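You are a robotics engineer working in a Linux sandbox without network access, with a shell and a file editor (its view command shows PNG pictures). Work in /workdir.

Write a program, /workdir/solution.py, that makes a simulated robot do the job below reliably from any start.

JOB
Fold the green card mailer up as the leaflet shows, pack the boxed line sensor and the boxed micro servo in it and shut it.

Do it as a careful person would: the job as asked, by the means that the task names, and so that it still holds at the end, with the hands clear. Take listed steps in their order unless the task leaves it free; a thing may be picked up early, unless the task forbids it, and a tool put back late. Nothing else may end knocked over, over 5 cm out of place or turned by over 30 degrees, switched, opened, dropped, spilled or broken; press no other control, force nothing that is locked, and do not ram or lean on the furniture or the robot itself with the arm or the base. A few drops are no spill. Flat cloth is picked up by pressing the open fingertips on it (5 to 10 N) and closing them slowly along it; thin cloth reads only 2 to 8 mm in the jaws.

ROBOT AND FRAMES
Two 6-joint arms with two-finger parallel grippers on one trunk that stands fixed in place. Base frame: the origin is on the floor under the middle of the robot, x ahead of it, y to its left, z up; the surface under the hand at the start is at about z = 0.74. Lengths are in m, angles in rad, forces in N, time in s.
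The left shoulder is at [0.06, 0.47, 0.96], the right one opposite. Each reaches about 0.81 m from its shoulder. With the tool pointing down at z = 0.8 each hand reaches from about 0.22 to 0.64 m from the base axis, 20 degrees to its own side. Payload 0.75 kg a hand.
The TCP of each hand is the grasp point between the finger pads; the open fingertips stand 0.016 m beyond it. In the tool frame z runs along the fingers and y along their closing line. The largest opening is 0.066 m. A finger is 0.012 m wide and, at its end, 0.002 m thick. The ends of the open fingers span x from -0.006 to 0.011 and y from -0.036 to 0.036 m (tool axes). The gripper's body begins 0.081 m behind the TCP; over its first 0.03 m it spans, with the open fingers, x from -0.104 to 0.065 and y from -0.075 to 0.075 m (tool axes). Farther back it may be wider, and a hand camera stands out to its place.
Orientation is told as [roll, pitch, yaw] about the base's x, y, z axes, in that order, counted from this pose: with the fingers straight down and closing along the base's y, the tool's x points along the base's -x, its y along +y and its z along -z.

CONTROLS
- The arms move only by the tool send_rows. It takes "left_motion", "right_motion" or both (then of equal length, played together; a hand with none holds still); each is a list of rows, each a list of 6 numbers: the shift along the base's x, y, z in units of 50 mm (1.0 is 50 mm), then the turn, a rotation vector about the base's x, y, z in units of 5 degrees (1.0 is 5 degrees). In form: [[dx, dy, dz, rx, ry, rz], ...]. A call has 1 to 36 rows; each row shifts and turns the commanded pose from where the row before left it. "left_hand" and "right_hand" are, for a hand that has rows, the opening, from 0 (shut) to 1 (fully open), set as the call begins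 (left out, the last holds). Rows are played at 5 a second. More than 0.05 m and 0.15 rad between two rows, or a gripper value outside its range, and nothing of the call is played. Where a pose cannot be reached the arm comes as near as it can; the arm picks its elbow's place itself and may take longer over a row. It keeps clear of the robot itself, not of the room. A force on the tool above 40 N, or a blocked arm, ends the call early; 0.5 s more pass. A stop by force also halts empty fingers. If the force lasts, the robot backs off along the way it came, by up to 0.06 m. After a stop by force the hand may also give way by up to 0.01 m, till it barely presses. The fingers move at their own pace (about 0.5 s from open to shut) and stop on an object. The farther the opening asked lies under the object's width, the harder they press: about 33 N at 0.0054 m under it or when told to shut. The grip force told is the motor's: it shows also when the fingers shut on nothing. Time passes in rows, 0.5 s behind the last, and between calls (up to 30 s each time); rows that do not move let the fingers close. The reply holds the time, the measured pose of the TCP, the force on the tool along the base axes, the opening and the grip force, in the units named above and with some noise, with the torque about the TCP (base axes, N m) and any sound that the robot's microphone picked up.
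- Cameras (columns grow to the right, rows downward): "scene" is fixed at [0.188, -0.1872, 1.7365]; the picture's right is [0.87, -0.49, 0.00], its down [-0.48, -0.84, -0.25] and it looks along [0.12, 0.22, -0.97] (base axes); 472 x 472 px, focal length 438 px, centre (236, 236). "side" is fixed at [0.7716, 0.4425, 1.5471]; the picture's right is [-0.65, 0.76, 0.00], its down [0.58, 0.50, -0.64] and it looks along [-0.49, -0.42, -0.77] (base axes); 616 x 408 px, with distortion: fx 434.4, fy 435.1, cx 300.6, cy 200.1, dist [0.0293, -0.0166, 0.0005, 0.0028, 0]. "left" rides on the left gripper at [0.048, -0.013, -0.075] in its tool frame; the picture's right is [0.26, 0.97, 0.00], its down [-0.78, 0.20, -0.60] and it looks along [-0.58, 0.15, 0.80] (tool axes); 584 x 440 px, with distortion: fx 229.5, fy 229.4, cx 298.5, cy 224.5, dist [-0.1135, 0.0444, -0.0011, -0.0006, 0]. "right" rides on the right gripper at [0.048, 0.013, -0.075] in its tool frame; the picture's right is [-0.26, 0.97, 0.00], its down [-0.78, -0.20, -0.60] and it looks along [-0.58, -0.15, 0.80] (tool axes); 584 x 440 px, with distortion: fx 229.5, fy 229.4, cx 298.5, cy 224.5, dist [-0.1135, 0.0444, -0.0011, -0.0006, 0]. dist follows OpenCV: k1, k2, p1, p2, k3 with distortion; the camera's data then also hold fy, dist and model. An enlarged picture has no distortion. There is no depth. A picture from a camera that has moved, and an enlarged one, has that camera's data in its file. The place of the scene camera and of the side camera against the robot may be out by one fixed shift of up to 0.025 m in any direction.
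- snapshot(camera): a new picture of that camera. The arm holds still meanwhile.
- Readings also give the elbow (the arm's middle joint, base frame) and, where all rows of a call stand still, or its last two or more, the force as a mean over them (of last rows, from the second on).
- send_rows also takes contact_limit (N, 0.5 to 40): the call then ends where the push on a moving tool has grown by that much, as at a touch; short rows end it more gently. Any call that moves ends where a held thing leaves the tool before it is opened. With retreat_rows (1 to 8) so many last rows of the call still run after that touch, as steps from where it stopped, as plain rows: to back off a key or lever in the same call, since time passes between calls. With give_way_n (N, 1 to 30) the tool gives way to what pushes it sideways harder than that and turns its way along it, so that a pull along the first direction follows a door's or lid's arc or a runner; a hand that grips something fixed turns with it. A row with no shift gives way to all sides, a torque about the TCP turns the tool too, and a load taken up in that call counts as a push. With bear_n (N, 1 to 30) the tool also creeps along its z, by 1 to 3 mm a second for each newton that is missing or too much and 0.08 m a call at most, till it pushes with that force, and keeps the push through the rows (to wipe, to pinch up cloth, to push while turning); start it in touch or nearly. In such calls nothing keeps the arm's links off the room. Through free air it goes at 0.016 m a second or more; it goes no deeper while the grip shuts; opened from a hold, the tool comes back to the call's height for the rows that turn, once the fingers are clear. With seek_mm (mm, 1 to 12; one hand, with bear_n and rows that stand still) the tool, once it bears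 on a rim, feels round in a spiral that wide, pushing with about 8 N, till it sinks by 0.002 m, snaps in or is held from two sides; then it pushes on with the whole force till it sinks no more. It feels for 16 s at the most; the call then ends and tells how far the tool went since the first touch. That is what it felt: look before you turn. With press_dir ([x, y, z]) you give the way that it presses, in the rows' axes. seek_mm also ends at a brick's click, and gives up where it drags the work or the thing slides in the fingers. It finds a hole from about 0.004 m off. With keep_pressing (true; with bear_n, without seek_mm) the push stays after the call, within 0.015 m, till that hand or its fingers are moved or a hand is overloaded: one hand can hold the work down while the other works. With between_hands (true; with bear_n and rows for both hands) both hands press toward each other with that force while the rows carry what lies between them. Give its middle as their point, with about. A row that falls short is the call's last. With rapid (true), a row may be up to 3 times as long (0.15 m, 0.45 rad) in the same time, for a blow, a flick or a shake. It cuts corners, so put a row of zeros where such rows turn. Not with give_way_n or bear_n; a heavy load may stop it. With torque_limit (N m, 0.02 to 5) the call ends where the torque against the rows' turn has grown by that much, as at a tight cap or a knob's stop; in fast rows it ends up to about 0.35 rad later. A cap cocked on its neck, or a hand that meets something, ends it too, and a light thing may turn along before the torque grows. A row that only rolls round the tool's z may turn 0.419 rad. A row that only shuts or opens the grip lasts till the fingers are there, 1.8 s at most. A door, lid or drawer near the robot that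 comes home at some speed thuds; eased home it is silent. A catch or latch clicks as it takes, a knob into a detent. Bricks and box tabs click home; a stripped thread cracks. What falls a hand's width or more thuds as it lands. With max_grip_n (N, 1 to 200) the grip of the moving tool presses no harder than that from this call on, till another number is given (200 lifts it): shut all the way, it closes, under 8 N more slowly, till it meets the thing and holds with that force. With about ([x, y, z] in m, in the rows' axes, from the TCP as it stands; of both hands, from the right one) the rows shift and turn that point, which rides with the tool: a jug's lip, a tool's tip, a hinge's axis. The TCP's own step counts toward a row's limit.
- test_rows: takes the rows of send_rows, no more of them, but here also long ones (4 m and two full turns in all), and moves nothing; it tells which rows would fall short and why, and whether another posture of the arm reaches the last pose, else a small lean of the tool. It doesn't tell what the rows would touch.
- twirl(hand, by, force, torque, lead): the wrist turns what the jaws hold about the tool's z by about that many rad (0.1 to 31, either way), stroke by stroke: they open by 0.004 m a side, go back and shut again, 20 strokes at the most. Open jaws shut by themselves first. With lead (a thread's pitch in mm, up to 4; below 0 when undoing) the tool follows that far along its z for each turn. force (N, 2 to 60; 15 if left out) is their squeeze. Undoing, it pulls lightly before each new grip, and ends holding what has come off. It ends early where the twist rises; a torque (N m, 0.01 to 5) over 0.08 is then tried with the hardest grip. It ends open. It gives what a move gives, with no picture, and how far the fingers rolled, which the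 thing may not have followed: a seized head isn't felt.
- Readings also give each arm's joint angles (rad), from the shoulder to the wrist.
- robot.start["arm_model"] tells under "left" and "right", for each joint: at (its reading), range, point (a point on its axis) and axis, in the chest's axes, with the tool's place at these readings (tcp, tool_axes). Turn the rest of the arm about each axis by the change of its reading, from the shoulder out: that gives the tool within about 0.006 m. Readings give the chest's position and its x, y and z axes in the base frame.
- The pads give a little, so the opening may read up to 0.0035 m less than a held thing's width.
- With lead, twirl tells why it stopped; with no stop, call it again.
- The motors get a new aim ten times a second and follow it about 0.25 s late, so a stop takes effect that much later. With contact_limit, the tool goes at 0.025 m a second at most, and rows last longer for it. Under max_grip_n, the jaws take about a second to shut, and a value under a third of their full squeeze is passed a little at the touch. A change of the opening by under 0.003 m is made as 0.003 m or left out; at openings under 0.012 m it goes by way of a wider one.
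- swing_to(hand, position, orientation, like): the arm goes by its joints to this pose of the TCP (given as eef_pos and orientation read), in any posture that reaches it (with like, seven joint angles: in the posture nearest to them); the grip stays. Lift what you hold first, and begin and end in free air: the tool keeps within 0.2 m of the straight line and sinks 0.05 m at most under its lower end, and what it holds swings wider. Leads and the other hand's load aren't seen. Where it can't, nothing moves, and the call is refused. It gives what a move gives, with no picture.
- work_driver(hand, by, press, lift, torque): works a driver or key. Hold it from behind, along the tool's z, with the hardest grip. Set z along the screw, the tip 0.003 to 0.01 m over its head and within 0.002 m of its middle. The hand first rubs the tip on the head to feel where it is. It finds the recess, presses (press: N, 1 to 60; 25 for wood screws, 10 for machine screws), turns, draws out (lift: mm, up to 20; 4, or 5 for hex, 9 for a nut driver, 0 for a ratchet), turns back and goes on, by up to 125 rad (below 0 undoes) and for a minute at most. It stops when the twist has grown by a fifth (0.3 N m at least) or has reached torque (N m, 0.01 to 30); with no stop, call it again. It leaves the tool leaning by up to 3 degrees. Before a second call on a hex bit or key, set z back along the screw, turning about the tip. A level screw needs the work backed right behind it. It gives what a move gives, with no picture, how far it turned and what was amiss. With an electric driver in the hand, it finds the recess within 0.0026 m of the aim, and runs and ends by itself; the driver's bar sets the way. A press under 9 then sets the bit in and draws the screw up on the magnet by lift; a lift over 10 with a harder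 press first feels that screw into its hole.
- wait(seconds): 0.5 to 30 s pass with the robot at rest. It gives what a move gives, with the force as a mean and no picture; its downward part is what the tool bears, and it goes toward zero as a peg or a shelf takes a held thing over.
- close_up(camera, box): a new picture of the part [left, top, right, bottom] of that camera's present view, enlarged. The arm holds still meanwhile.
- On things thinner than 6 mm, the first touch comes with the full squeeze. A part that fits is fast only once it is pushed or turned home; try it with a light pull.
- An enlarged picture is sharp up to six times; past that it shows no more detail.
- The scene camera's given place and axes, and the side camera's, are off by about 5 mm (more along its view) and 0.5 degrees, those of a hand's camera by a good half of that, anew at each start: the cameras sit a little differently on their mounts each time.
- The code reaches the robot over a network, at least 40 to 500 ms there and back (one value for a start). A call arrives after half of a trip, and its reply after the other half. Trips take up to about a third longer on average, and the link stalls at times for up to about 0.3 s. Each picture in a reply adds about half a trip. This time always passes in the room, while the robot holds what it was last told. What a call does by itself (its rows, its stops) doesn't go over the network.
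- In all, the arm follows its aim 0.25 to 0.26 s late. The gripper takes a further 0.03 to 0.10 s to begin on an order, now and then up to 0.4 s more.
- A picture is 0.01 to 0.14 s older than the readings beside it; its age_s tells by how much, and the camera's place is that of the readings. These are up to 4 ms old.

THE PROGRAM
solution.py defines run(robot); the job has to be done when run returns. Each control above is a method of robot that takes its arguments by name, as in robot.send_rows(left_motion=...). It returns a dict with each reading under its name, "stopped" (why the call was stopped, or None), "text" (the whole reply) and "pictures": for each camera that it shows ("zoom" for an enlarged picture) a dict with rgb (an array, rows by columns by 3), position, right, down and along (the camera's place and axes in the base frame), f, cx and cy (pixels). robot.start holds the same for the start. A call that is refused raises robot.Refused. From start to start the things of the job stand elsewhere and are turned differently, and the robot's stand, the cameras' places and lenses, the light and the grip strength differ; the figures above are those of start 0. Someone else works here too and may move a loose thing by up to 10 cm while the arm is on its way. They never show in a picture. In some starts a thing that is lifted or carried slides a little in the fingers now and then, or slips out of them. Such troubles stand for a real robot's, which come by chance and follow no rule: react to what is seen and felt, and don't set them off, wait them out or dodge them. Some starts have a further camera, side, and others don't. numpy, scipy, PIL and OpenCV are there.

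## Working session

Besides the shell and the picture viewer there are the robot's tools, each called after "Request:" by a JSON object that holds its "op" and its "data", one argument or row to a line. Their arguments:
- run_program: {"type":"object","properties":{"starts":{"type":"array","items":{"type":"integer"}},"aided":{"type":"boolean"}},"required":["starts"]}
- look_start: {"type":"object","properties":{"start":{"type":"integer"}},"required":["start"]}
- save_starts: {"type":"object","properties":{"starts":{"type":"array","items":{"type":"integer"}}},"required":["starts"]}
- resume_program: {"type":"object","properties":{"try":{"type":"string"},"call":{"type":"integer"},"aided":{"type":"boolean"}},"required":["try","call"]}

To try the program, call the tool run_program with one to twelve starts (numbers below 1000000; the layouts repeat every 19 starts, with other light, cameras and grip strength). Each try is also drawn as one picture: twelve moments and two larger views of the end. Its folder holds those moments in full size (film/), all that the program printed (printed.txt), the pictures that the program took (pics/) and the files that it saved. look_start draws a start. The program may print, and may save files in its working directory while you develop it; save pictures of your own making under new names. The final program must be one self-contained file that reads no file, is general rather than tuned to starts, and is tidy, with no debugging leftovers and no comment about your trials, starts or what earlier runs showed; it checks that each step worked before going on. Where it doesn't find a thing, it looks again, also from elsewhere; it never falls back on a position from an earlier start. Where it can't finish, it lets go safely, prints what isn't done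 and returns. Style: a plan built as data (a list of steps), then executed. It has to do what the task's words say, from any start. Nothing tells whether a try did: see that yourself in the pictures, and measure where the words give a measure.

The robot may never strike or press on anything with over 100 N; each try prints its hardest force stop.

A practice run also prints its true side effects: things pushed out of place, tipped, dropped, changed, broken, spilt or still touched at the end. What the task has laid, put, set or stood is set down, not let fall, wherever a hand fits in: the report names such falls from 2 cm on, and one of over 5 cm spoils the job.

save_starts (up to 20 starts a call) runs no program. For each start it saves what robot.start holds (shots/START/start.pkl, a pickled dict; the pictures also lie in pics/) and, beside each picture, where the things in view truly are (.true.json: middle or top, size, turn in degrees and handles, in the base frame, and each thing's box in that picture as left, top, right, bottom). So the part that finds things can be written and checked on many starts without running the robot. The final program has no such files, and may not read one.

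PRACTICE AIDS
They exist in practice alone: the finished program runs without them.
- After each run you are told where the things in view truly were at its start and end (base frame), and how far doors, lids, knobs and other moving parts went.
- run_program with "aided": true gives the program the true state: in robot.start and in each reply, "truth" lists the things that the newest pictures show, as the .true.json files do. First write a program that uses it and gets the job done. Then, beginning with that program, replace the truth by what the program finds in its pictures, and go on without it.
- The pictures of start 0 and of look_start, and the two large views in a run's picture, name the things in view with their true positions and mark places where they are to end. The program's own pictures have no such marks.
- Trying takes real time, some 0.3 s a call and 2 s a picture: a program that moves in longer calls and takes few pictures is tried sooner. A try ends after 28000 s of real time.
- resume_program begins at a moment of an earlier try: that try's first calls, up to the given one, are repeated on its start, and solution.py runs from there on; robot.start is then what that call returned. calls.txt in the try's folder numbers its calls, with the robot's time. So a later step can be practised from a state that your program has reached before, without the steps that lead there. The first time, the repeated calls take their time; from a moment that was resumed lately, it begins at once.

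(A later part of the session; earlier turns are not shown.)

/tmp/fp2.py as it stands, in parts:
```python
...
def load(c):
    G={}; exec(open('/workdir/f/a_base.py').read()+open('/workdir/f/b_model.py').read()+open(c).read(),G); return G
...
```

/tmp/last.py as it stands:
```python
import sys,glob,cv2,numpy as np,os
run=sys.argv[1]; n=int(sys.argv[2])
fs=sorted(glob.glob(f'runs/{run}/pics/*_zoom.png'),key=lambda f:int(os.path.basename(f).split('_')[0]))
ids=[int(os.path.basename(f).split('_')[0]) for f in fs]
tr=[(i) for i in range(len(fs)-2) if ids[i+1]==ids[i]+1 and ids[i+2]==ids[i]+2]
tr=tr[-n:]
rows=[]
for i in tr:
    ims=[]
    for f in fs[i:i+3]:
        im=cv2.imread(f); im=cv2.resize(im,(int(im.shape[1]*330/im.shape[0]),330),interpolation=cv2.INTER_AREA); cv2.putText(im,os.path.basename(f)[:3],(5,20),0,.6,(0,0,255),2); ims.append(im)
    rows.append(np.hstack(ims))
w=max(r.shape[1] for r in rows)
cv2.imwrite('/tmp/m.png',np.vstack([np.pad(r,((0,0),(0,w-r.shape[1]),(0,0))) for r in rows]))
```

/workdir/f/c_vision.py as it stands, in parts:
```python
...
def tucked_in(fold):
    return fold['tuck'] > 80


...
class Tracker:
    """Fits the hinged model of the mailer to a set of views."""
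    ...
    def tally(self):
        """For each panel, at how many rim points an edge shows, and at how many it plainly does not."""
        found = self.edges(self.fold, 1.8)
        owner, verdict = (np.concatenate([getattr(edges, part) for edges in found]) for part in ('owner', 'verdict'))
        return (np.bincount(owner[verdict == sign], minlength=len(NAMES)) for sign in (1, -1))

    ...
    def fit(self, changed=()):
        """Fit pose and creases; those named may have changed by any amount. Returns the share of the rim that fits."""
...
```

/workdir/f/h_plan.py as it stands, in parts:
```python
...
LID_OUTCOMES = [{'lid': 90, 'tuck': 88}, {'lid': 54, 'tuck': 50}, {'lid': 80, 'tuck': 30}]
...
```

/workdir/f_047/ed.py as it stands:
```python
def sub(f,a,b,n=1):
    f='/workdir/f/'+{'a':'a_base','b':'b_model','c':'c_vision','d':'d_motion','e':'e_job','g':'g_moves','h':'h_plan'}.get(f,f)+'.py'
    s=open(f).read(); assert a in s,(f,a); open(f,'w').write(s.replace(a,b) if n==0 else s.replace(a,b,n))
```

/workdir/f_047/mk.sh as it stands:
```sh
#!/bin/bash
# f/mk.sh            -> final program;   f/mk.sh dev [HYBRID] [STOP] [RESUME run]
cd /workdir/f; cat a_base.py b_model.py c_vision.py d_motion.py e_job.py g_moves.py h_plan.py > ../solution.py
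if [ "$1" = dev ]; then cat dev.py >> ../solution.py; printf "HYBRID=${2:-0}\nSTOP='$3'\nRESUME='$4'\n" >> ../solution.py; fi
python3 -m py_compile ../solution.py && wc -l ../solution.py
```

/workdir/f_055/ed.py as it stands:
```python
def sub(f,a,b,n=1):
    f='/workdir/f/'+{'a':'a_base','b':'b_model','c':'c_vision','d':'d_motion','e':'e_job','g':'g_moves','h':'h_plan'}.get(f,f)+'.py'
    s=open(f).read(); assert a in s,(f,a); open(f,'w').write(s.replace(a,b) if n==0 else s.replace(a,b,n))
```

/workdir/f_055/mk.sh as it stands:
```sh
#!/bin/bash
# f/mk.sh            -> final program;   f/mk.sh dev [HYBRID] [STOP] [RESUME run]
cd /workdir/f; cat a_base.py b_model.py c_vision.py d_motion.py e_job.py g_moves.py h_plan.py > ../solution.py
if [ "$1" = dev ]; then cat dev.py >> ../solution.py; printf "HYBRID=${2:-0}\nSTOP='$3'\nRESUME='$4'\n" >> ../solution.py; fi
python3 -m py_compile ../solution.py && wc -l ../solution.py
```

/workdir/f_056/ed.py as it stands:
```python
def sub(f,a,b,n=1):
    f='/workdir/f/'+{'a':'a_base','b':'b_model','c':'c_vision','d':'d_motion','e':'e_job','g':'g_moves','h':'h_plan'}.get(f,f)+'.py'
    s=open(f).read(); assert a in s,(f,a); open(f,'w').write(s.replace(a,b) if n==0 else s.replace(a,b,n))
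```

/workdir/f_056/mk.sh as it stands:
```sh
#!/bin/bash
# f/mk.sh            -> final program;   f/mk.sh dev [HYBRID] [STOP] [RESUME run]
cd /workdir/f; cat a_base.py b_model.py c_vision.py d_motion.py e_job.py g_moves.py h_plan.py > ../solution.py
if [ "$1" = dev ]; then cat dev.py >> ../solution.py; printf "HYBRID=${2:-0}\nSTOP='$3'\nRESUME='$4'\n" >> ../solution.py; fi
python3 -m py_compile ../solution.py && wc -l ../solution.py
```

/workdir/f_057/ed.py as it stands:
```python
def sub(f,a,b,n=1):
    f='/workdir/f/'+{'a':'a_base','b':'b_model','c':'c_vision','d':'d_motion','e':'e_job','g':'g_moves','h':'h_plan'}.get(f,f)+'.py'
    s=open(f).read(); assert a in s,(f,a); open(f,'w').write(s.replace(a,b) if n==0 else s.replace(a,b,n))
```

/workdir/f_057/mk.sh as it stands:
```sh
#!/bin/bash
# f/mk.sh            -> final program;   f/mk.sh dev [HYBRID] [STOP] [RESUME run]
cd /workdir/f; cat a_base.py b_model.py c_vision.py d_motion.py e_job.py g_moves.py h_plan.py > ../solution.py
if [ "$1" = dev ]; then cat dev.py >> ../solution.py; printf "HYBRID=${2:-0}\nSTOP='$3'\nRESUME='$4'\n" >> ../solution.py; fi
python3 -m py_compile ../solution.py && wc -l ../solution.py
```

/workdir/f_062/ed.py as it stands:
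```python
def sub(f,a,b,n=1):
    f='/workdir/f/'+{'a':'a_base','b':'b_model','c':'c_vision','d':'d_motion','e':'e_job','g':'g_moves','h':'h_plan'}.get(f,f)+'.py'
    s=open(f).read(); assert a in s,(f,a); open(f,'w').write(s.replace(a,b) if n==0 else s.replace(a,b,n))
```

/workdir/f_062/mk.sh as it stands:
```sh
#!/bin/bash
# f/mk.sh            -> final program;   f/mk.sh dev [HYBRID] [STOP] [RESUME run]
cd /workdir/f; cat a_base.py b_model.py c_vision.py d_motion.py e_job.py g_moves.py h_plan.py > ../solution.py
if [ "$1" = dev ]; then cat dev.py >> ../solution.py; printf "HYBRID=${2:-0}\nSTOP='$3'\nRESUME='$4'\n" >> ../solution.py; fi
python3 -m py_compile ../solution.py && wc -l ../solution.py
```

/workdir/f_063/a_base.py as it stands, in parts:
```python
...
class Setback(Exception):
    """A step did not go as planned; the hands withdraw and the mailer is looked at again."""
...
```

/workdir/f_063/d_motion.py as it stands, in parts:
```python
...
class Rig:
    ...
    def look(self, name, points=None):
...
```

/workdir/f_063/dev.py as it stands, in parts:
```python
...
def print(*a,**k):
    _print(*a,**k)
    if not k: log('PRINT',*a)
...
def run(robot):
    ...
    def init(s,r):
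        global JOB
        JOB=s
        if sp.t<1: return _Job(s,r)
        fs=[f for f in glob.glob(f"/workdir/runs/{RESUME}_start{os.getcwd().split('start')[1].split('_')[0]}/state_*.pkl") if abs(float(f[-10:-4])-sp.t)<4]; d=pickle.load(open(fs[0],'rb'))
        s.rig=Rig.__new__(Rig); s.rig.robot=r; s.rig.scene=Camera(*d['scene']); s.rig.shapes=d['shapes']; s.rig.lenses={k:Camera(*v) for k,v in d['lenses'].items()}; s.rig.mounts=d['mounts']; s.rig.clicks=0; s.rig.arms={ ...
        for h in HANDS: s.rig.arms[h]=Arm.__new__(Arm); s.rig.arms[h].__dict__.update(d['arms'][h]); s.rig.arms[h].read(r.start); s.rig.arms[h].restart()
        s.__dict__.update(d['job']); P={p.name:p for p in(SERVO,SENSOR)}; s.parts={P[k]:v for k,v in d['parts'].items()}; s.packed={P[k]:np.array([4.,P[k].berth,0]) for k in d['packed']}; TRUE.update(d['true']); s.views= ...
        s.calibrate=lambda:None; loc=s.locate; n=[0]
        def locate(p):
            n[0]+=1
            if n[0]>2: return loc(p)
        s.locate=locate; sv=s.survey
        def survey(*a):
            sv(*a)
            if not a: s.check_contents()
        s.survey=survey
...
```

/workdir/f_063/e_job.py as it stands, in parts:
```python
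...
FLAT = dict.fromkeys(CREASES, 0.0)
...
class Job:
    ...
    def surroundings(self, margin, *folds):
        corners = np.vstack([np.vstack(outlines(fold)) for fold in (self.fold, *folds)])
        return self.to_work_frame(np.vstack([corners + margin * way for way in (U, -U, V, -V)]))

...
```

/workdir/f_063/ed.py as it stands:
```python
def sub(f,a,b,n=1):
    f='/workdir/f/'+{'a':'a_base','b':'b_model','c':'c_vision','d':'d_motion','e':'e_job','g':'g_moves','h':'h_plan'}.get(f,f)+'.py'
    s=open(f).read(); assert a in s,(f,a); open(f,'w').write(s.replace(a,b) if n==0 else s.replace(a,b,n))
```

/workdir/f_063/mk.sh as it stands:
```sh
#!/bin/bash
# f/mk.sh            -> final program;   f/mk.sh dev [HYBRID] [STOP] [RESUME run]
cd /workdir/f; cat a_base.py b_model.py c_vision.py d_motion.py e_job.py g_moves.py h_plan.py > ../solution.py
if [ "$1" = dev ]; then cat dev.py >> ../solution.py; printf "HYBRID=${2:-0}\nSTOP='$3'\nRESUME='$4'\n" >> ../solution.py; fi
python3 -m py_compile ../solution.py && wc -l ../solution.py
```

```bash
cd /workdir/f; cat > /tmp/e1.py <<'EOF'
from ed import sub
sub('e','''                if fits[-1][0] > 0.85:
                    break
            quality, tracker = max(fits, key=lambda fit: fit[0])
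''','''                if fits[-1][0] > 0.85 and not tucked_in(fold):
                    break
            # A flap that is tucked in shows no rim that could speak for it, so that guess gets a small start.
            quality, tracker = max(fits, key=lambda fit: fit[0] + 0.04 * tucked_in(fit[1].fold))
''')
sub('h','''[{'lid': 4, 'tuck': 40}], 6)''','''[{'lid': 4, 'tuck': 40}, *LID_OUTCOMES], 6)''')
EOF
PYTHONPATH=. python3 /tmp/e1.py; cd ..; ls runs/064_start102/state* runs/064_start110/state* | tail -30 | tr '\n' ' '; echo; sed -n '420,432p' runs/063_start102/calls.txt | cut -c1-150;  sed -n '405,414p;436,445p' runs/063_start110/calls.txt | cut -c1-150; grep -E "STEP|SURVEY" runs/064_start102/log.txt | tail -6;  grep -E "STEP|SURVEY" runs/064_start110/log.txt | tail -6
```

```text
runs/064_start102/state_0535.6.pkl runs/064_start102/state_0616.0.pkl runs/064_start102/state_0700.7.pkl runs/064_start102/state_0739.2.pkl runs/064_start102/state_0775.5.pkl runs/064_start102/state_0817.4.pkl runs/064_start102/state_0860.0.pkl runs/064_start102/state_0897.9.pkl runs/064_start102/state_0947.4.pkl runs/064_start110/state_0082.7.pkl runs/064_start110/state_0098.6.pkl runs/064_start110/state_0120.5.pkl runs/064_start110/state_0174.8.pkl runs/064_start110/state_0216.7.pkl runs/064_start110/state_0230.4.pkl runs/064_start110/state_0270.5.pkl runs/064_start110/state_0303.4.pkl runs/064_start110/state_0336.7.pkl runs/064_start110/state_0369.8.pkl runs/064_start110/state_0402.4.pkl runs/064_start110/state_0437.1.pkl runs/064_start110/state_0472.1.pkl runs/064_start110/state_0540.6.pkl runs/064_start110/state_0608.9.pkl runs/064_start110/state_0638.9.pkl runs/064_start110/state_0669.1.pkl runs/064_start110/state_0705.1.pkl runs/064_start110/state_0741.9.pkl runs/064_start110/state_0773.1.pkl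 runs/064_start110/state_0815.8.pkl 
420 985.5 s send_rows
421 986.8 s send_rows
422 990.3 s send_rows
423 993.8 s send_rows
424 996.1 s send_rows
425 997.8 s send_rows
426 1001.4 s send_rows
427 1005.6 s send_rows
428 1006.0 s close_up
429 1006.6 s close_up
430 1007.4 s close_up
431 1013.0 s send_rows
432 1013.4 s close_up
405 817.7 s send_rows
406 818.8 s send_rows
407 820.8 s send_rows
408 822.8 s send_rows
409 824.2 s send_rows
410 827.4 s send_rows
411 831.0 s send_rows
412 831.1 s close_up
413 831.3 s close_up
414 831.4 s close_up
436 862.8 s send_rows
437 866.0 s send_rows
438 868.0 s send_rows
439 869.4 s send_rows
440 872.7 s send_rows
441 876.3 s send_rows
442 876.4 s close_up
443 876.6 s close_up
444 876.7 s close_up
445 880.9 s send_rows
STEP turn the right wing in 0
860.0 SURVEY [386.7 2.0 -2.2] q0.80 F88 B91 lid-3 Lo90 Lt84 Li95 Lfe90 Lbe90 Lw92 Ro90 Rt84 Ri95 Rfe90 Rbe90 Rw91 | dpose[-3.3 1.0 -0.2] 
STEP crease the tuck flap 0
897.9 SURVEY [391.6 3.7 -3.4] q0.79 F87 B92 tk39 Lo90 Lt84 Li95 Lfe90 Lbe90 Lw92 Ro90 Rt84 Ri95 Rfe90 Rbe90 Rw91 | dpose[-3.4 0.7 0.6] 
STEP shut the lid 0
947.4 SURVEY [391.1 5.6 -3.4] q0.79 F88 B91 lid84 tk88 Lo90 Lt84 Li95 Lfe90 Lbe90 Lw92 Ro90 Rt84 Ri95 Rfe90 Rbe90 Rw89 | dpose[-2.9 1.6 0.6] 
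STEP turn the right wing in 0
741.9 SURVEY [394.3 3.3 -0.5] q0.85 F87 B91 lid-3 Lo90 Lt84 Li95 Lfe90 Lbe90 Lw92 Ro90 Rt84 Ri95 Rfe90 Rbe90 Rw91 | dpose[2.3 4.3 0.5] 
STEP crease the tuck flap 0
773.1 SURVEY [394.9 6.2 -1.2] q0.82 F87 B91 tk40 Lo90 Lt84 Li95 Lfe90 Lbe90 Lw92 Ro90 Rt84 Ri95 Rfe90 Rbe90 Rw92 | dpose[1.9 4.2 0.8] 
STEP shut the lid 0
815.8 SURVEY [395.1 7.0 -1.2] q0.82 F87 B92 lid84 tk88 Lo90 Lt84 Li95 Lfe90 Lbe90 Lw88 Ro90 Rt84 Ri95 Rfe90 Rbe90 Rw88 | dpose[2.1 4.0 0.8] 
```

```bash
cd /workdir; cat > /tmp/mkstate.py <<'EOF'
import pickle,numpy as np,os
def mk(src,dst,pose,**fold):
    d=pickle.load(open(src,'rb')); d['job']['pose']=np.array(pose,float); d['job']['fold'].update(fold); os.makedirs(os.path.dirname(dst),exist_ok=True); pickle.dump(d,open(dst,'wb')); print(d['job']['tries'])
mk('runs/064_start102/state_0897.9.pkl','runs/900_start102/state_1005.6.pkl',(388,-6,-3),lid=53,tuck=50)
mk('runs/064_start110/state_0773.1.pkl','runs/900_start110/state_0876.3.pkl',(394,4,-1),lid=53,tuck=50)
mk('runs/064_start110/state_0773.1.pkl','runs/900_start110/state_0831.0.pkl',(394,4,-1),lid=12,tuck=35)
EOF
python3 /tmp/mkstate.py; f/mk.sh dev 0 '' 900
```

```text
Counter({'set the boxed line sensor aside': 1, 'raise a wing': 1, 'crease the front and back walls': 1, 'stand the back wall up': 1, 'square the mailer up': 1, 'stand the front wall up': 1, 'turn the left back ear in': 1, 'turn the left front ear in': 1, 'turn the right back ear in': 1, 'turn the right front ear in': 1, 'raise the left side wall': 1, 'raise the right side wall': 1, 'roll the left side wall over': 1, 'roll the right side wall over': 1, 'pack the boxed micro servo': 1, 'pack the boxed line sensor': 1, 'turn the left wing in': 1, 'turn the right wing in': 1, 'crease the tuck flap': 1})
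Counter({'square the mailer up': 2, 'set the boxed line sensor aside': 1, 'raise a wing': 1, 'crease the front and back walls': 1, 'stand the back wall up': 1, 'stand the front wall up': 1, 'turn the left back ear in': 1, 'turn the left front ear in': 1, 'turn the right back ear in': 1, 'turn the right front ear in': 1, 'raise the left side wall': 1, 'raise the right side wall': 1, 'roll the left side wall over': 1, 'roll the right side wall over': 1, 'pack the boxed micro servo': 1, 'pack the boxed line sensor': 1, 'turn the left wing in': 1, 'turn the right wing in': 1, 'crease the tuck flap': 1})
Counter({'square the mailer up': 2, 'set the boxed line sensor aside': 1, 'raise a wing': 1, 'crease the front and back walls': 1, 'stand the back wall up': 1, 'stand the front wall up': 1, 'turn the left back ear in': 1, 'turn the left front ear in': 1, 'turn the right back ear in': 1, 'turn the right front ear in': 1, 'raise the left side wall': 1, 'raise the right side wall': 1, 'roll the left side wall over': 1, 'roll the right side wall over': 1, 'pack the boxed micro servo': 1, 'pack the boxed line sensor': 1, 'turn the left wing in': 1, 'turn the right wing in': 1, 'crease the tuck flap': 1})
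1952 ../solution.py
```

Request:
{"op": "resume_program", "data": {
  "try": "063_start102",
  "call": 427,
  "aided": true
}}

```text
start 102: the program ran to its end; ended at 1118 s after 52 calls; force stops 0; side effects: none; picture: runs/069_start102/film.png
truly, at the start (base frame, m): green card mailer middle [0.355, 0.01, 0.741], turned -90.0 degrees; boxed line sensor middle [0.456, -0.285, 0.748], turned -122.0 degrees; green card mailer inside top [0.359, 0.01, 0.743], turned -90.0 degrees; boxed micro servo middle [0.414, 0.328, 0.748], turned -103.0 degrees; green card mailer right inner wall middle [0.355, -0.178, 0.741], turned to 0.0 degrees (shut 90.0, open 0.0); green card mailer right wall top middle [0.355, -0.145, 0.741], turned to 0.0 degrees (shut 90.0, open 0.0); green card mailer right outer wall middle [0.355, -0.113, 0.741], turned to -0.0 degrees (shut 90.0, open 0.0); green card mailer right back ear middle [0.438, -0.103, 0.741], turned to 0.0 degrees (shut 90.0, open 0.0); green card mailer left inner wall middle [0.355, 0.199, 0.741], turned to 0.0 degrees (shut 90.0, open 0.0); green card mailer right front ear middle [0.273, -0.103, 0.741], turned to -0.0 degrees (shut 90.0, open 0.0); green card mailer left wall top middle [0.355, 0.166, 0.741], turned to 0.0 degrees (shut 90.0, open 0.0); green card mailer left outer wall middle [0.355, 0.133, 0.741], turned to -0.0 degrees (shut 90.0, open 0.0); green card mailer left back ear middle [0.437, 0.124, 0.741], turned to 0.0 degrees (shut 90.0, open 0.0); green card mailer right lid wing middle [0.521, -0.093, 0.741], turned to 0.0 degrees (shut 90.0, open 0.0); green card mailer back wall middle [0.439, 0.01, 0.741], turned to -0.0 degrees (shut 90.0, open 0.0); green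 card mailer left front ear middle [0.273, 0.124, 0.741], turned to -0.0 degrees (shut 90.0, open 0.0)
truly, at the end (base frame, m): green card mailer middle [0.386, -0.006, 0.741], turned -89.0 degrees; boxed line sensor middle [0.38, -0.041, 0.751], turned -2.0 degrees; green card mailer inside top [0.39, -0.006, 0.743], turned -89.0 degrees; boxed micro servo middle [0.386, 0.037, 0.751], turned -178.0 degrees; green card mailer right lid wing middle [0.421, -0.088, 0.855], turned to 89.4 degrees (shut 90.0, open 0.0); green card mailer left lid wing middle [0.42, 0.077, 0.855], turned to 89.6 degrees (shut 90.0, open 0.0); green card mailer right wall top middle [0.386, -0.096, 0.801], turned to 81.9 degrees (shut 90.0, open 0.0); green card mailer left wall top middle [0.385, 0.084, 0.801], turned to 81.6 degrees (shut 90.0, open 0.0); green card mailer right front ear middle [0.354, -0.096, 0.771], turned to 89.4 degrees (shut 90.0, open 0.0); green card mailer right outer wall middle [0.386, -0.099, 0.771], turned to 89.6 degrees (shut 90.0, open 0.0); green card mailer right inner wall middle [0.386, -0.092, 0.772], turned to 97.4 degrees (shut 90.0, open 0.0); green card mailer left outer wall middle [0.385, 0.088, 0.771], turned to 89.6 degrees (shut 90.0, open 0.0); green card mailer left front ear middle [0.352, 0.084, 0.771], turned to 89.6 degrees (shut 90.0, open 0.0); green card mailer left inner wall middle [0.385, 0.08, 0.773], turned to 97.6 degrees (shut 90.0, open 0.0); green card mailer left back ear middle [0.414, 0.084, 0.769], turned to 89.5 degrees (shut 90.0, open 0.0); green card mailer tuck flap middle [0.438, -0.005, 0.93], turned to 20.4 degrees (shut 90.0, open 0.0)
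truly, parts that move: green card mailer right inner wall turns from 90 (shut) to 0 (open) degrees: 0 at the start, 0 to 97.4 on the way, 97.4 at the end; green card mailer right wall top turns from 90 (shut) to 0 (open) degrees: 0 at the start, 0 to 81.9 on the way, 81.9 at the end; green card mailer right outer wall turns from 90 (shut) to 0 (open) degrees: -0 at the start, -0 to 89.6 on the way, 89.6 at the end; green card mailer right back ear turns from 90 (shut) to 0 (open) degrees: 0 at the start, 0 to 0 on the way, 0 at the end; green card mailer left inner wall turns from 90 (shut) to 0 (open) degrees: 0 at the start, 0 to 97.7 on the way, 97.6 at the end; green card mailer right front ear turns from 90 (shut) to 0 (open) degrees: -0 at the start, -0 to 89.5 on the way, 89.4 at the end; green card mailer left wall top turns from 90 (shut) to 0 (open) degrees: 0 at the start, 0 to 81.6 on the way, 81.6 at the end; green card mailer left outer wall turns from 90 (shut) to 0 (open) degrees: -0 at the start, -0 to 89.7 on the way, 89.6 at the end
Setback while trying to crease the tuck flap: the mailer has been moved
Setback while trying to crease the tuck flap: the mailer has been moved
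Setback while trying to crease the tuck flap: the mailer has been moved
Setback while trying to crease the tuck flap: the mailer has been moved
Stopping: could not crease the tuck flap.
Not done: crease the tuck flap; shut the lid; press the lid home
t 1117.4 {'crease the tuck flap': 5}
```

```bash
cd /workdir; cut -c1-230 runs/069_start102/log.txt | head -50; python3 /tmp/last.py 069_start102 3
```

```text
  1007 to_lookout:815 l[-69 311 213]e[-0 -2 3]F[-0 1 -0]g66 r[-40 -306 211]e[-3 1 1]F[-0 -0 2]g66 M[385 -4 1] F86 B91 lid48 tk20 Lo90 Lt82 Li98 Lw90 Ro90 Rt82 Rw90 
1006.9 SURVEY [381.4 -3.1 0.9] q0.93 F88 B91 lid48 tk20 Lo90 Lt84 Li95 Lfe90 Lbe90 Lw76 Ro90 Rt84 Ri95 Rfe90 Rbe90 Rw87 | dpose[-3.6 0.9 -0.1] Lw:90/76
   packed {'micro servo': '[4 37 0]', 'line sensor': '[4 -33 0]'}
STEP open a half-shut lid again 0
  1013 reopen_lid:1484 r[-104 -11 221]e[-6 -1 -3]F[-0 -3 1]g66 l[-0 107 118]e[-0 -3 3]F[-2 1 3]g0 M[385 -4 1]  
  1016 hold_ledge:1466 r[-79 -4 178]e[-5 1 -1]F[0 -0 1]g66 l[0 86 86]e[0 -4 3]F[-3 2 3]g0 M[385 -4 1]  
  1017 hold_ledge:1467 l[-2 86 76]e[-2 -4 1]F[-2 0 2]g0 M[385 -4 1]  
  1020 hold_ledge:1468 l[2 89 65]e[2 -0 -2]F[-2 1 10]g0 M[385 -6 0]  
  1021 reopen_lid:1486 r[-50 0 157]e[-2 0 -0]F[-1 -3 -0]g66 M[385 -6 0]  
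  1028 reopen_lid:1487 r[138 3 203]e[-3 3 1]F[-5 -6 -1]g66 M[385 -6 1] lid-30 
  1030 reopen_lid:1488 r[-12 -6 245]e[-1 1 -1]F[2 4 -0]g66 M[386 -6 1] lid-5 
  1033 reopen_lid:1489 r[-30 -149 241]e[-0 1 1]F[2 3 -0]g66 l[4 134 116]e[4 4 1]F[2 -2 -3]g0 M[386 -6 1] lid-5 
  1037 to_lookout:815 l[-40 315 213]e[2 1 3]F[-0 -0 -1]g66 r[-50 -304 212]e[1 2 2]F[2 2 -0]g66 M[386 -6 1] lid-5 
1037.1 SURVEY [381.9 -5.0 0.8] q0.80 F87 B91 lid-5 tk17 Lo90 Lt84 Li95 Lfe90 Lbe90 Lw91 Ro90 Rt84 Ri95 Rfe90 Rbe90 Rw90 | dpose[-4.1 1.0 -0.2] 
   packed {'micro servo': '[4 37 0]', 'line sensor': '[4 -33 0]'}
STEP crease the tuck flap 1
  1048 crease_tuck:1504 r[35 -8 258]e[-1 2 2]F[-3 -4 -2]g59 l[4 114 115]e[4 4 0]F[-3 1 2]g0 M[386 -6 1]  
PRINT Setback while trying to crease the tuck flap: the mailer has been moved
  1050 withdraw:977 l[5 114 116]e[1 0 1]F[1 0 -2]g8 r[34 -7 259]e[-0 1 1]F[-2 -4 -1]g66 M[386 -6 1]  
  1054 withdraw:978 l[9 206 172]e[4 1 2]F[3 -1 -2]g8 r[32 -194 259]e[-0 2 2]F[3 3 0]g66 M[386 -6 1]  
  1058 to_lookout:815 l[-41 316 213]e[2 0 3]F[0 0 -2]g66 r[-51 -304 211]e[-0 0 1]F[2 2 0]g66 M[386 -6 1]  
1057.6 SURVEY [382.0 -5.1 0.7] q0.79 F88 B91 lid-4 tk17 Lo90 Lt84 Li95 Lfe90 Lbe90 Lw91 Ro90 Rt84 Ri95 Rfe90 Rbe90 Rw91 | dpose[-4.0 0.9 -0.3] 
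   packed {'micro servo': '[4 37 0]', 'line sensor': '[4 -33 0]'}
STEP crease the tuck flap 2
  1065 crease_tuck:1504 r[35 -8 253]e[-0 2 -2]F[-3 -4 -1]g59 l[3 114 115]e[3 4 0]F[-3 2 1]g0 M[386 -6 1]  
PRINT Setback while trying to crease the tuck flap: the mailer has been moved
  1067 withdraw:977 l[6 115 117]e[2 1 2]F[0 -0 -3]g8 r[36 -6 252]e[0 1 -1]F[-4 -5 -2]g66 M[386 -6 1]  
  1071 withdraw:978 l[8 206 172]e[3 1 2]F[3 -1 -2]g8 r[33 -194 255]e[-0 1 2]F[3 2 -0]g66 M[386 -6 1]  
  1075 to_lookout:815 l[-41 316 213]e[2 -0 3]F[1 1 -1]g66 r[-52 -303 213]e[-1 2 3]F[2 2 0]g66 M[386 -6 1]  
1074.7 SURVEY [382.1 -5.1 0.8] q0.78 F88 B91 lid-5 tk17 Lo90 Lt84 Li95 Lfe90 Lbe90 Lw90 Ro90 Rt84 Ri95 Rfe90 Rbe90 Rw92 | dpose[-3.9 0.9 -0.2] 
   packed {'micro servo': '[4 37 0]', 'line sensor': '[4 -33 0]'}
STEP crease the tuck flap 3
  1082 crease_tuck:1504 r[35 -9 255]e[-1 1 -1]F[-3 -4 -2]g59 l[4 114 117]e[4 4 2]F[-2 2 2]g0 M[386 -6 1]  
PRINT Setback while trying to crease the tuck flap: the mailer has been moved
  1085 withdraw:977 l[6 113 121]e[2 -1 4]F[1 -1 -3]g8 r[34 -8 255]e[-0 1 0]F[-2 -4 -0]g66 M[386 -6 1]  
  1088 withdraw:978 l[9 205 171]e[4 0 1]F[2 -0 -2]g8 r[31 -194 256]e[-1 1 1]F[2 2 0]g66 M[386 -6 1]  
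  1092 to_lookout:815 l[-41 316 212]e[2 -0 2]F[0 1 -2]g66 r[-51 -303 214]e[0 1 4]F[2 2 -0]g66 M[386 -6 1]  
1092.3 SURVEY [381.9 -5.0 0.8] q0.78 F88 B91 lid-5 tk17 Lo90 Lt84 Li95 Lfe90 Lbe90 Lw91 Ro90 Rt84 Ri95 Rfe90 Rbe90 Rw89 | dpose[-4.1 1.0 -0.2] 
   packed {'micro servo': '[4 37 0]', 'line sensor': '[4 -33 0]'}
STEP crease the tuck flap 4
  1100 crease_tuck:1504 r[34 -8 254]e[-2 2 -1]F[-4 -4 -1]g59 l[5 112 116]e[5 2 1]F[-2 1 2]g0 M[386 -6 1]  
PRINT Setback while trying to crease the tuck flap: the mailer has been moved
  1102 withdraw:977 l[8 111 116]e[3 -1 0]F[-0 -1 -1]g8 r[34 -7 254]e[-0 1 0]F[-3 -4 -1]g66 M[386 -6 1]  
  1106 withdraw:978 l[10 205 173]e[4 0 3]F[2 -2 -3]g8 r[32 -194 257]e[1 1 3]F[3 1 0]g66 M[386 -6 1]  
  1110 to_lookout:815 l[-40 316 212]e[3 0 2]F[0 1 -3]g66 r[-52 -302 214]e[-1 2 4]F[1 1 -1]g66 M[386 -6 1]  
1109.9 SURVEY [382.0 -5.1 0.9] q0.78 F88 B91 lid-4 tk17 Lo90 Lt84 Li95 Lfe90 Lbe90 Lw91 Ro90 Rt84 Ri95 Rfe90 Rbe90 Rw92 | dpose[-4.0 0.9 -0.1] 
   packed {'micro servo': '[4 37 0]', 'line sensor': '[4 -33 0]'}
PRINT Stopping: could not crease the tuck flap.
PRINT Not done: crease the tuck flap; shut the lid; press the lid home
  1115 withdraw:977 l[-36 316 215]e[4 0 3]F[1 -1 -2]g66 r[-54 -302 217]e[-1 1 3]F[1 -1 -1]g66 M[386 -6 1]  
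```

View /tmp/m.png

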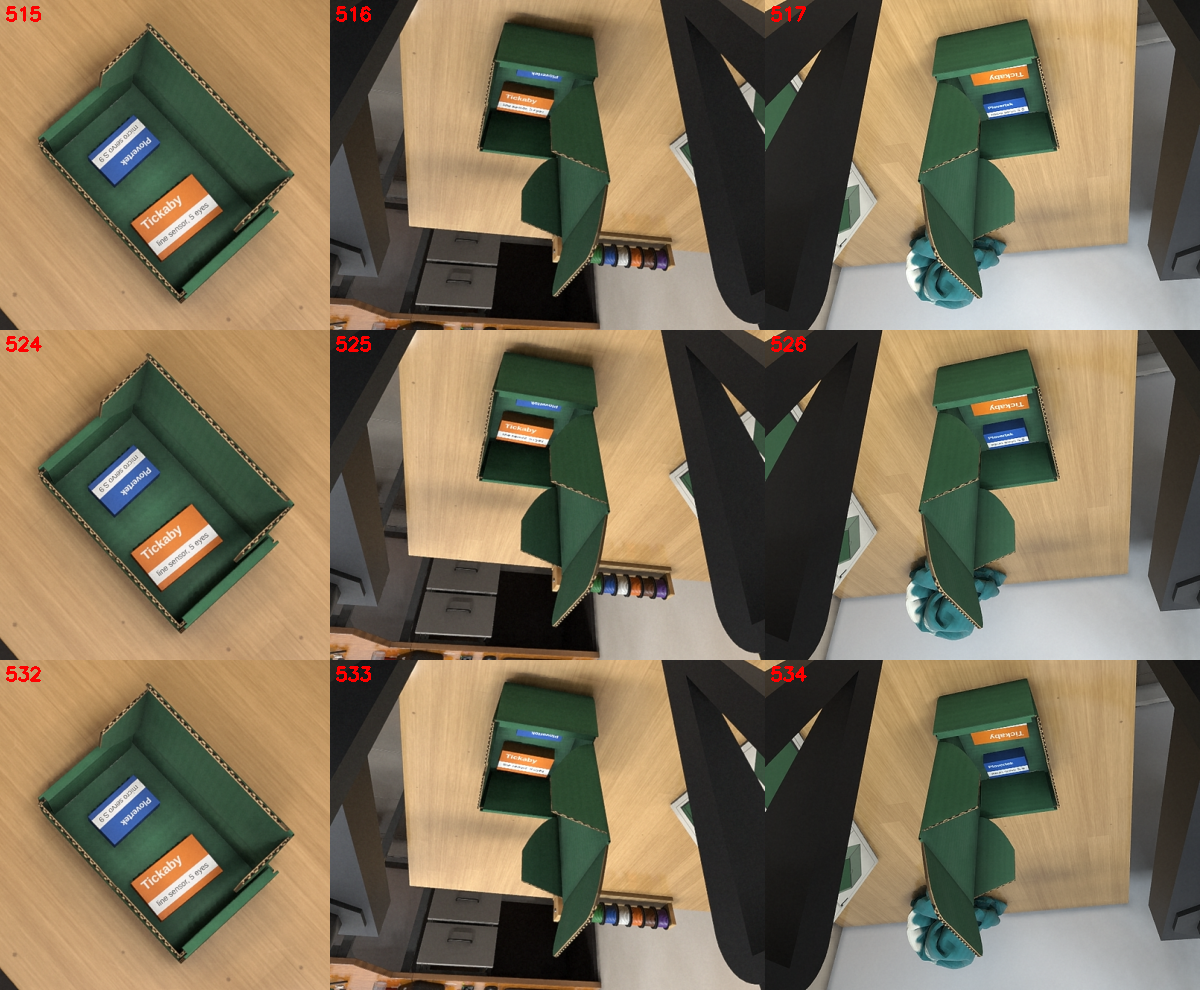

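```bash
cd /workdir; ls runs/069_start102/pics | grep png | tail -14 | tr '\n' ' '; python3 - <<'EOF'
import cv2,glob,numpy as np
fs=sorted(glob.glob('/workdir/runs/069_start102/pics/*.png'))[-4:-3]+sorted(glob.glob('/workdir/runs/064_start102/pics/*.png'))[-8:-7]+sorted(glob.glob('/workdir/runs/064_start102/pics/*.png'))[-4:-3]
cv2.imwrite('/tmp/m.png',np.hstack([cv2.resize(cv2.imread(f),(360,360)) for f in fs]))
EOF
sed -n '/def edges(self, camera/,/^def /p' f/c_vision.py
```

```text
508_zoom.png 509_zoom.png 511_zoom.png 515_zoom.png 516_zoom.png 517_zoom.png 519_zoom.png 524_zoom.png 525_zoom.png 526_zoom.png 528_zoom.png 532_zoom.png 533_zoom.png 534_zoom.png     def edges(self, camera, placed, reach, panels=range(len(NAMES))):
        """Look for the rim of the panels within reach (mm) of where it should show."""
        chosen = np.isin(RIM.owner, panels)
        owner, local, along, out, cut = (column[chosen] for column in RIM)
        place = carried(placed, owner, local)
        along, out = (np.einsum('nij,nj->ni', placed[0][owner], way) for way in (along, out))
        face, sight = placed[0][owner][:, :, 2], camera.eye - place
        across = np.cross(along, sight)
        across *= (np.sign((across * out).sum(1)) / np.linalg.norm(across, axis=1))[:, None]
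        layer = HALF_CARD * np.sign(np.where(cut, (face * sight).sum(1), (face * across).sum(1)))
        place, local = place + layer[:, None] * face, local + np.outer(layer, Z)
        before = card_on_rays(placed, camera.eye, place)
        before[owner, np.arange(len(owner))] = np.nan
        beyond, within = (np.isfinite(card_on_rays(placed, camera.eye, place + step * across)).any(0)
                          for step in (2, -3))
        shows_cut = cut & ((out * sight).sum(1) > 0.35 * np.linalg.norm(sight, axis=1))
        shows_cut &= panel_at(local + 5 * RIM.out[chosen]) < 0
        pixel, scale = camera.project(place), camera.f / np.maximum(camera.depth(place), 10)
        usable = ~(before > 3).any(0) & within & (shows_cut | ~beyond) & (camera.depth(place) > 30)
        usable &= ((pixel > 3) & (pixel < np.array(self.rgb.shape[1::-1]) - 3)).all(1)
        if not usable.any():
            return Edges(owner[:0], local[:0], pixel[:0], scale[:0], owner[:0])
        owner, local, place, along, across, pixel, scale = (
            column[usable] for column in (owner, local, place, along, across, pixel, scale))
        normal = (camera.project(place + 0.1 * along) - pixel)[:, ::-1] * (1, -1)
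        normal *= (np.sign((normal * (camera.project(place + across) - pixel)).sum(1))
                   / (np.linalg.norm(normal, axis=1) + 1e-9))[:, None]
        shift, verdict = self.steps(pixel, normal, reach * scale + 0.5)
        return Edges(owner, local, normal / scale[:, None], ((pixel * normal).sum(1) + shift) / scale, verdict)

    def steps(self, pixel, normal, reach):
        """Along each normal, the step from green to another colour: its offset, and 1, -1 (none) or 0 (can't tell)."""
        half = int(min(reach.max(), 40)) + 4
        offsets = np.arange(-half, half + 1)
        line = np.float32(pixel[:, None] + offsets[:, None] * normal[:, None] - 0.5)
        warmth, vote = cv2.split(cv2.remap(self.layers, line, None, cv2.INTER_LINEAR, borderMode=cv2.BORDER_REPLICATE))
        rise = warmth[:, 2:] - warmth[:, :-2]
        distance = np.abs(offsets[3:-3]) / reach[:, None]
        peak = (rise[:, 2:-2] >= rise[:, 1:-3]) & (rise[:, 2:-2] >= rise[:, 3:-1]) & (rise[:, 2:-2] > 0.045)
        merit = np.where(peak & (vote[:, :-6] > 0.5) & (distance <= 1), rise[:, 2:-2] * (1 - distance / 2), 0)
        rows, best = np.arange(len(pixel)), merit.argmax(1) + 2
        a, b, c = (rise[rows, best + k] for k in (-1, 0, 1))
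        shift = offsets[best + 1] + (0.5 * (a - c) / np.minimum(a - 2 * b + c, -1e-4)).clip(-1, 1)
        plain = np.abs(vote[:, half - 3:half + 4]).mean(1) > 0.7
        return shift, np.where(merit.max(1) > 0, 1, -plain.astype(int))


class Edges(namedtuple('Edges', 'owner local normal found verdict')):
    """Rim points with the picture lines on which they were found."""

    def misfit(self, camera, placed):
        """How far (mm) the points that were found lie from their lines."""
        off = (camera.project(carried(placed, self.owner, self.local)) * self.normal).sum(1) - self.found
        return off[self.verdict > 0]


def side_rolled(fold, side):
```

View /tmp/m.png

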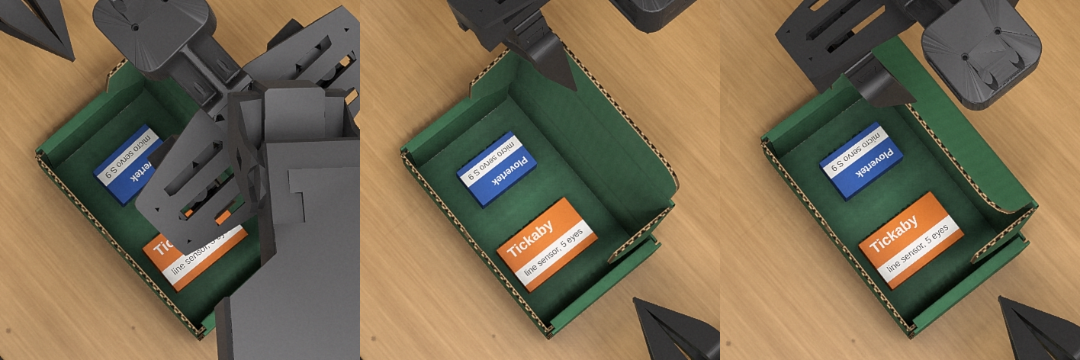

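```bash
cd /workdir; python3 - <<'EOF'
import cv2,glob,numpy as np
for d in sorted(glob.glob('runs/063_start*')+glob.glob('runs/062_start*')+glob.glob('runs/056_start*')):
    f=sorted(glob.glob(d+'/pics/*.png'))[1]; im=cv2.imread(f)[...,::-1].reshape(-1,3).astype(float)
    r,g,b=im.T; m=(r>95)&(r>.97*g); x=r[m]/(b[m]+1)
    print(d[5:],np.median(im[m],0).astype(int),np.round(np.percentile(x,[5,50]),2),end=' | ')
im=cv2.imread(sorted(glob.glob('/workdir/runs/069_start102/pics/*.png'))[-4])[...,::-1]; h=im.shape[0]; print('\n',im[int(h*.7),int(h*.9)],im[int(h*.35),int(h*.85)])
EOF
```

```text
056_start50 [212 179 126] [1.06 1.72] | 056_start51 [203 171 120] [1.08 1.76] | 056_start52 [255 242 169] [1.   1.48] | 056_start53 [211 168 115] [1.18 1.93] | 056_start54 [217 181 130] [1.01 1.65] | 056_start55 [208 172 128] [0.97 1.64] | 056_start56 [214 173 116] [1.14 1.86] | 056_start57 [215 195 145] [1.01 1.56] | 056_start58 [218 174 121] [1.12 1.86] | 056_start59 [210 159 110] [1.18 1.95] | 056_start60 [199 167 119] [1.06 1.67] | 056_start61 [253 221 167] [1.   1.48] | 062_start74 [194 169 125] [1.03 1.62] | 062_start75 [207 166 114] [1.12 1.83] | 062_start76 [192 162 120] [1.06 1.7 ] | 062_start77 [193 158 112] [1.12 1.84] | 062_start78 [228 194 148] [0.99 1.56] | 062_start79 [203 172 124] [1.06 1.65] | 062_start80 [208 171 120] [1.11 1.78] | 062_start81 [200 167 124] [0.92 1.63] | 062_start82 [252 229 166] [1.   1.51] | 062_start83 [169 140  98] [1.08 1.74] | 062_start84 [197 169 123] [1.05 1.66] | 062_start85 [208 174 123] [1.06 1.72] | 063_start100 [189 164 123] [1.   1.58] | 063_start101 [220 181 128] [1.08 1.77] | 063_start102 [215 185 136] [1.  1.6] | 063_start103 [229 197 141] [1.   1.65] | 063_start104 [221 181 137] [1.08 1.59] | 063_start105 [162 130  95] [1.1  1.81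] | 063_start106 [233 199 146] [1.02 1.48] | 063_start107 [189 154 110] [1.11 1.81] | 063_start108 [203 167 123] [1.12 1.8 ] | 063_start109 [203 171 120] [1.07 1.74] | 063_start110 [239 192 125] [1.13 1.92] | 063_start111 [251 212 155] [1.   1.58] | 
 [98 96 97] [79 79 78]
```

```bash
cd /workdir; grep -c "has been moved" runs/05[5-7]_*/printed.txt runs/06[23]_*/printed.txt | grep -v ":0"; cd f; cat > /tmp/e1.py <<'EOF'
from ed import sub
sub('c','''    def cover(self, camera, polygons):''','''    def past_the_hands(self):
        """Take whatever is grey for the robot, which tells nothing about what lies behind it."""
        self.layers[..., 1] *= np.ptp(self.rgb, axis=2) > 0.22 * self.rgb.max(2)
        return self

    def cover(self, camera, polygons):''')
sub('e','''        """With the hands about to touch it: make sure that the mailer still lies where it did."""
        tracker = Tracker([self.rig.look('scene', self.surroundings(20))], self.pose, self.fold)
        hits, misses = (count.sum() for count in tracker.tally())
        if misses > hits + 10:
            raise Setback('the mailer has been moved')
''','''        """With the hands about to touch it: make sure that the mailer still lies where it did.
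        A doubt that a survey has just cleared is not raised again."""
        view = self.rig.look('scene', self.surroundings(20)).past_the_hands()
        hits, misses = (count.sum() for count in Tracker([view], self.pose, self.fold).tally())
        cleared, self.doubted = self.doubted is not None and np.abs(self.pose - self.doubted).max() < 3, None
        if misses > hits + 10 and not cleared:
            self.doubted = self.pose
            raise Setback('the mailer seems to have been moved')
''')
sub('e','''        self.pose, self.fold = None, dict(FLAT)
''','''        self.pose, self.fold = None, dict(FLAT)
        self.doubted = None
''')
EOF
PYTHONPATH=. python3 /tmp/e1.py; sed -i 's/s.views=\[\]; s.load=None/s.views=[]; s.doubted=None; s.load=None/' dev.py; cd ..; f/mk.sh dev 0 '' 900
```

```text
runs/055_start44/printed.txt:6
1961 ../solution.py
```

Request:
{"op": "resume_program", "data": {
  "try": "063_start102",
  "call": 427,
  "aided": true
}}

```text
start 102: the program ran to its end; ended at 1619 s after 269 calls; force stops 0; side effects: none; picture: runs/070_start102/film.png
truly, at the start (base frame, m): green card mailer middle [0.355, 0.01, 0.741], turned -90.0 degrees; boxed line sensor middle [0.456, -0.285, 0.748], turned -122.0 degrees; green card mailer inside top [0.359, 0.01, 0.743], turned -90.0 degrees; boxed micro servo middle [0.414, 0.328, 0.748], turned -103.0 degrees; green card mailer right inner wall middle [0.355, -0.178, 0.741], turned to 0.0 degrees (shut 90.0, open 0.0); green card mailer right wall top middle [0.355, -0.145, 0.741], turned to 0.0 degrees (shut 90.0, open 0.0); green card mailer right outer wall middle [0.355, -0.113, 0.741], turned to -0.0 degrees (shut 90.0, open 0.0); green card mailer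 right back ear middle [0.438, -0.103, 0.741], turned to 0.0 degrees (shut 90.0, open 0.0); green card mailer left inner wall middle [0.355, 0.199, 0.741], turned to 0.0 degrees (shut 90.0, open 0.0); green card mailer right front ear middle [0.273, -0.103, 0.741], turned to -0.0 degrees (shut 90.0, open 0.0); green card mailer left wall top middle [0.355, 0.166, 0.741], turned to 0.0 degrees (shut 90.0, open 0.0); green card mailer left outer wall middle [0.355, 0.133, 0.741], turned to -0.0 degrees (shut 90.0, open 0.0); green card mailer left back ear middle [0.437, 0.124, 0.741], turned to 0.0 degrees (shut 90.0, open 0.0); green card mailer right lid wing middle [0.521, -0.093, 0.741], turned to 0.0 degrees (shut 90.0, open 0.0); green card mailer back wall middle [0.439, 0.01, 0.741], turned to -0.0 degrees (shut 90.0, open 0.0); green card mailer left front ear middle [0.273, 0.124, 0.741], turned to -0.0 degrees (shut 90.0, open 0.0)
truly, at the end (base frame, m): green card mailer middle [0.388, -0.008, 0.741], turned -91.0 degrees; boxed line sensor middle [0.378, -0.042, 0.751], turned -5.0 degrees; green card mailer inside top [0.392, -0.008, 0.743], turned -91.0 degrees; boxed micro servo middle [0.387, 0.036, 0.751], turned 179.0 degrees; green card mailer right lid wing middle [0.432, -0.091, 0.855], turned to 89.1 degrees (shut 90.0, open 0.0); green card mailer right wall top middle [0.387, -0.098, 0.801], turned to 82.1 degrees (shut 90.0, open 0.0); green card mailer left lid wing middle [0.434, 0.074, 0.855], turned to 89.3 degrees (shut 90.0, open 0.0); green card mailer left wall top middle [0.389, 0.082, 0.801], turned to 82.6 degrees (shut 90.0, open 0.0); green card mailer right front ear middle [0.354, -0.098, 0.772], turned to 89.4 degrees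 (shut 90.0, open 0.0); green card mailer right outer wall middle [0.387, -0.102, 0.771], turned to 89.5 degrees (shut 90.0, open 0.0); green card mailer right inner wall middle [0.387, -0.094, 0.772], turned to 97.2 degrees (shut 90.0, open 0.0); green card mailer left front ear middle [0.356, 0.083, 0.772], turned to 89.4 degrees (shut 90.0, open 0.0); green card mailer left outer wall middle [0.389, 0.085, 0.771], turned to 89.5 degrees (shut 90.0, open 0.0); green card mailer right back ear middle [0.421, -0.099, 0.772], turned to 89.4 degrees (shut 90.0, open 0.0); green card mailer left inner wall middle [0.389, 0.078, 0.772], turned to 96.6 degrees (shut 90.0, open 0.0); green card mailer left back ear middle [0.423, 0.082, 0.772], turned to 89.4 degrees (shut 90.0, open 0.0)
truly, parts that move: green card mailer right inner wall turns from 90 (shut) to 0 (open) degrees: 0 at the start, 0 to 97.4 on the way, 97.2 at the end; green card mailer right wall top turns from 90 (shut) to 0 (open) degrees: 0 at the start, 0 to 82.1 on the way, 82.1 at the end; green card mailer right outer wall turns from 90 (shut) to 0 (open) degrees: -0 at the start, -0 to 89.6 on the way, 89.5 at the end; green card mailer right back ear turns from 90 (shut) to 0 (open) degrees: 0 at the start, 0 to 89.4 on the way, 89.4 at the end; green card mailer left inner wall turns from 90 (shut) to 0 (open) degrees: 0 at the start, 0 to 97.7 on the way, 96.6 at the end; green card mailer right front ear turns from 90 (shut) to 0 (open) degrees: -0 at the start, -0 to 89.5 on the way, 89.4 at the end; green card mailer left wall top turns from 90 (shut) to 0 (open) degrees: 0 at the start, 0 to 82.6 on the way, 82.6 at the end; green card mailer left outer wall turns from 90 (shut) to 0 (open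) degrees: -0 at the start, -0 to 90.5 on the way, 89.5 at the end
Setback while trying to shut the lid: the lid catches on the way down
Setback while trying to shut the lid: the lid catches on the way down
Setback while trying to shut the lid: the lid catches on the way down
Stopping: could not crease the tuck flap.
Not done: crease the tuck flap; shut the lid; press the lid home
t 1618.7 {'square the mailer up': 4, 'crease the tuck flap': 5, 'open a half-shut lid again': 6, 'shut the lid': 5}
```

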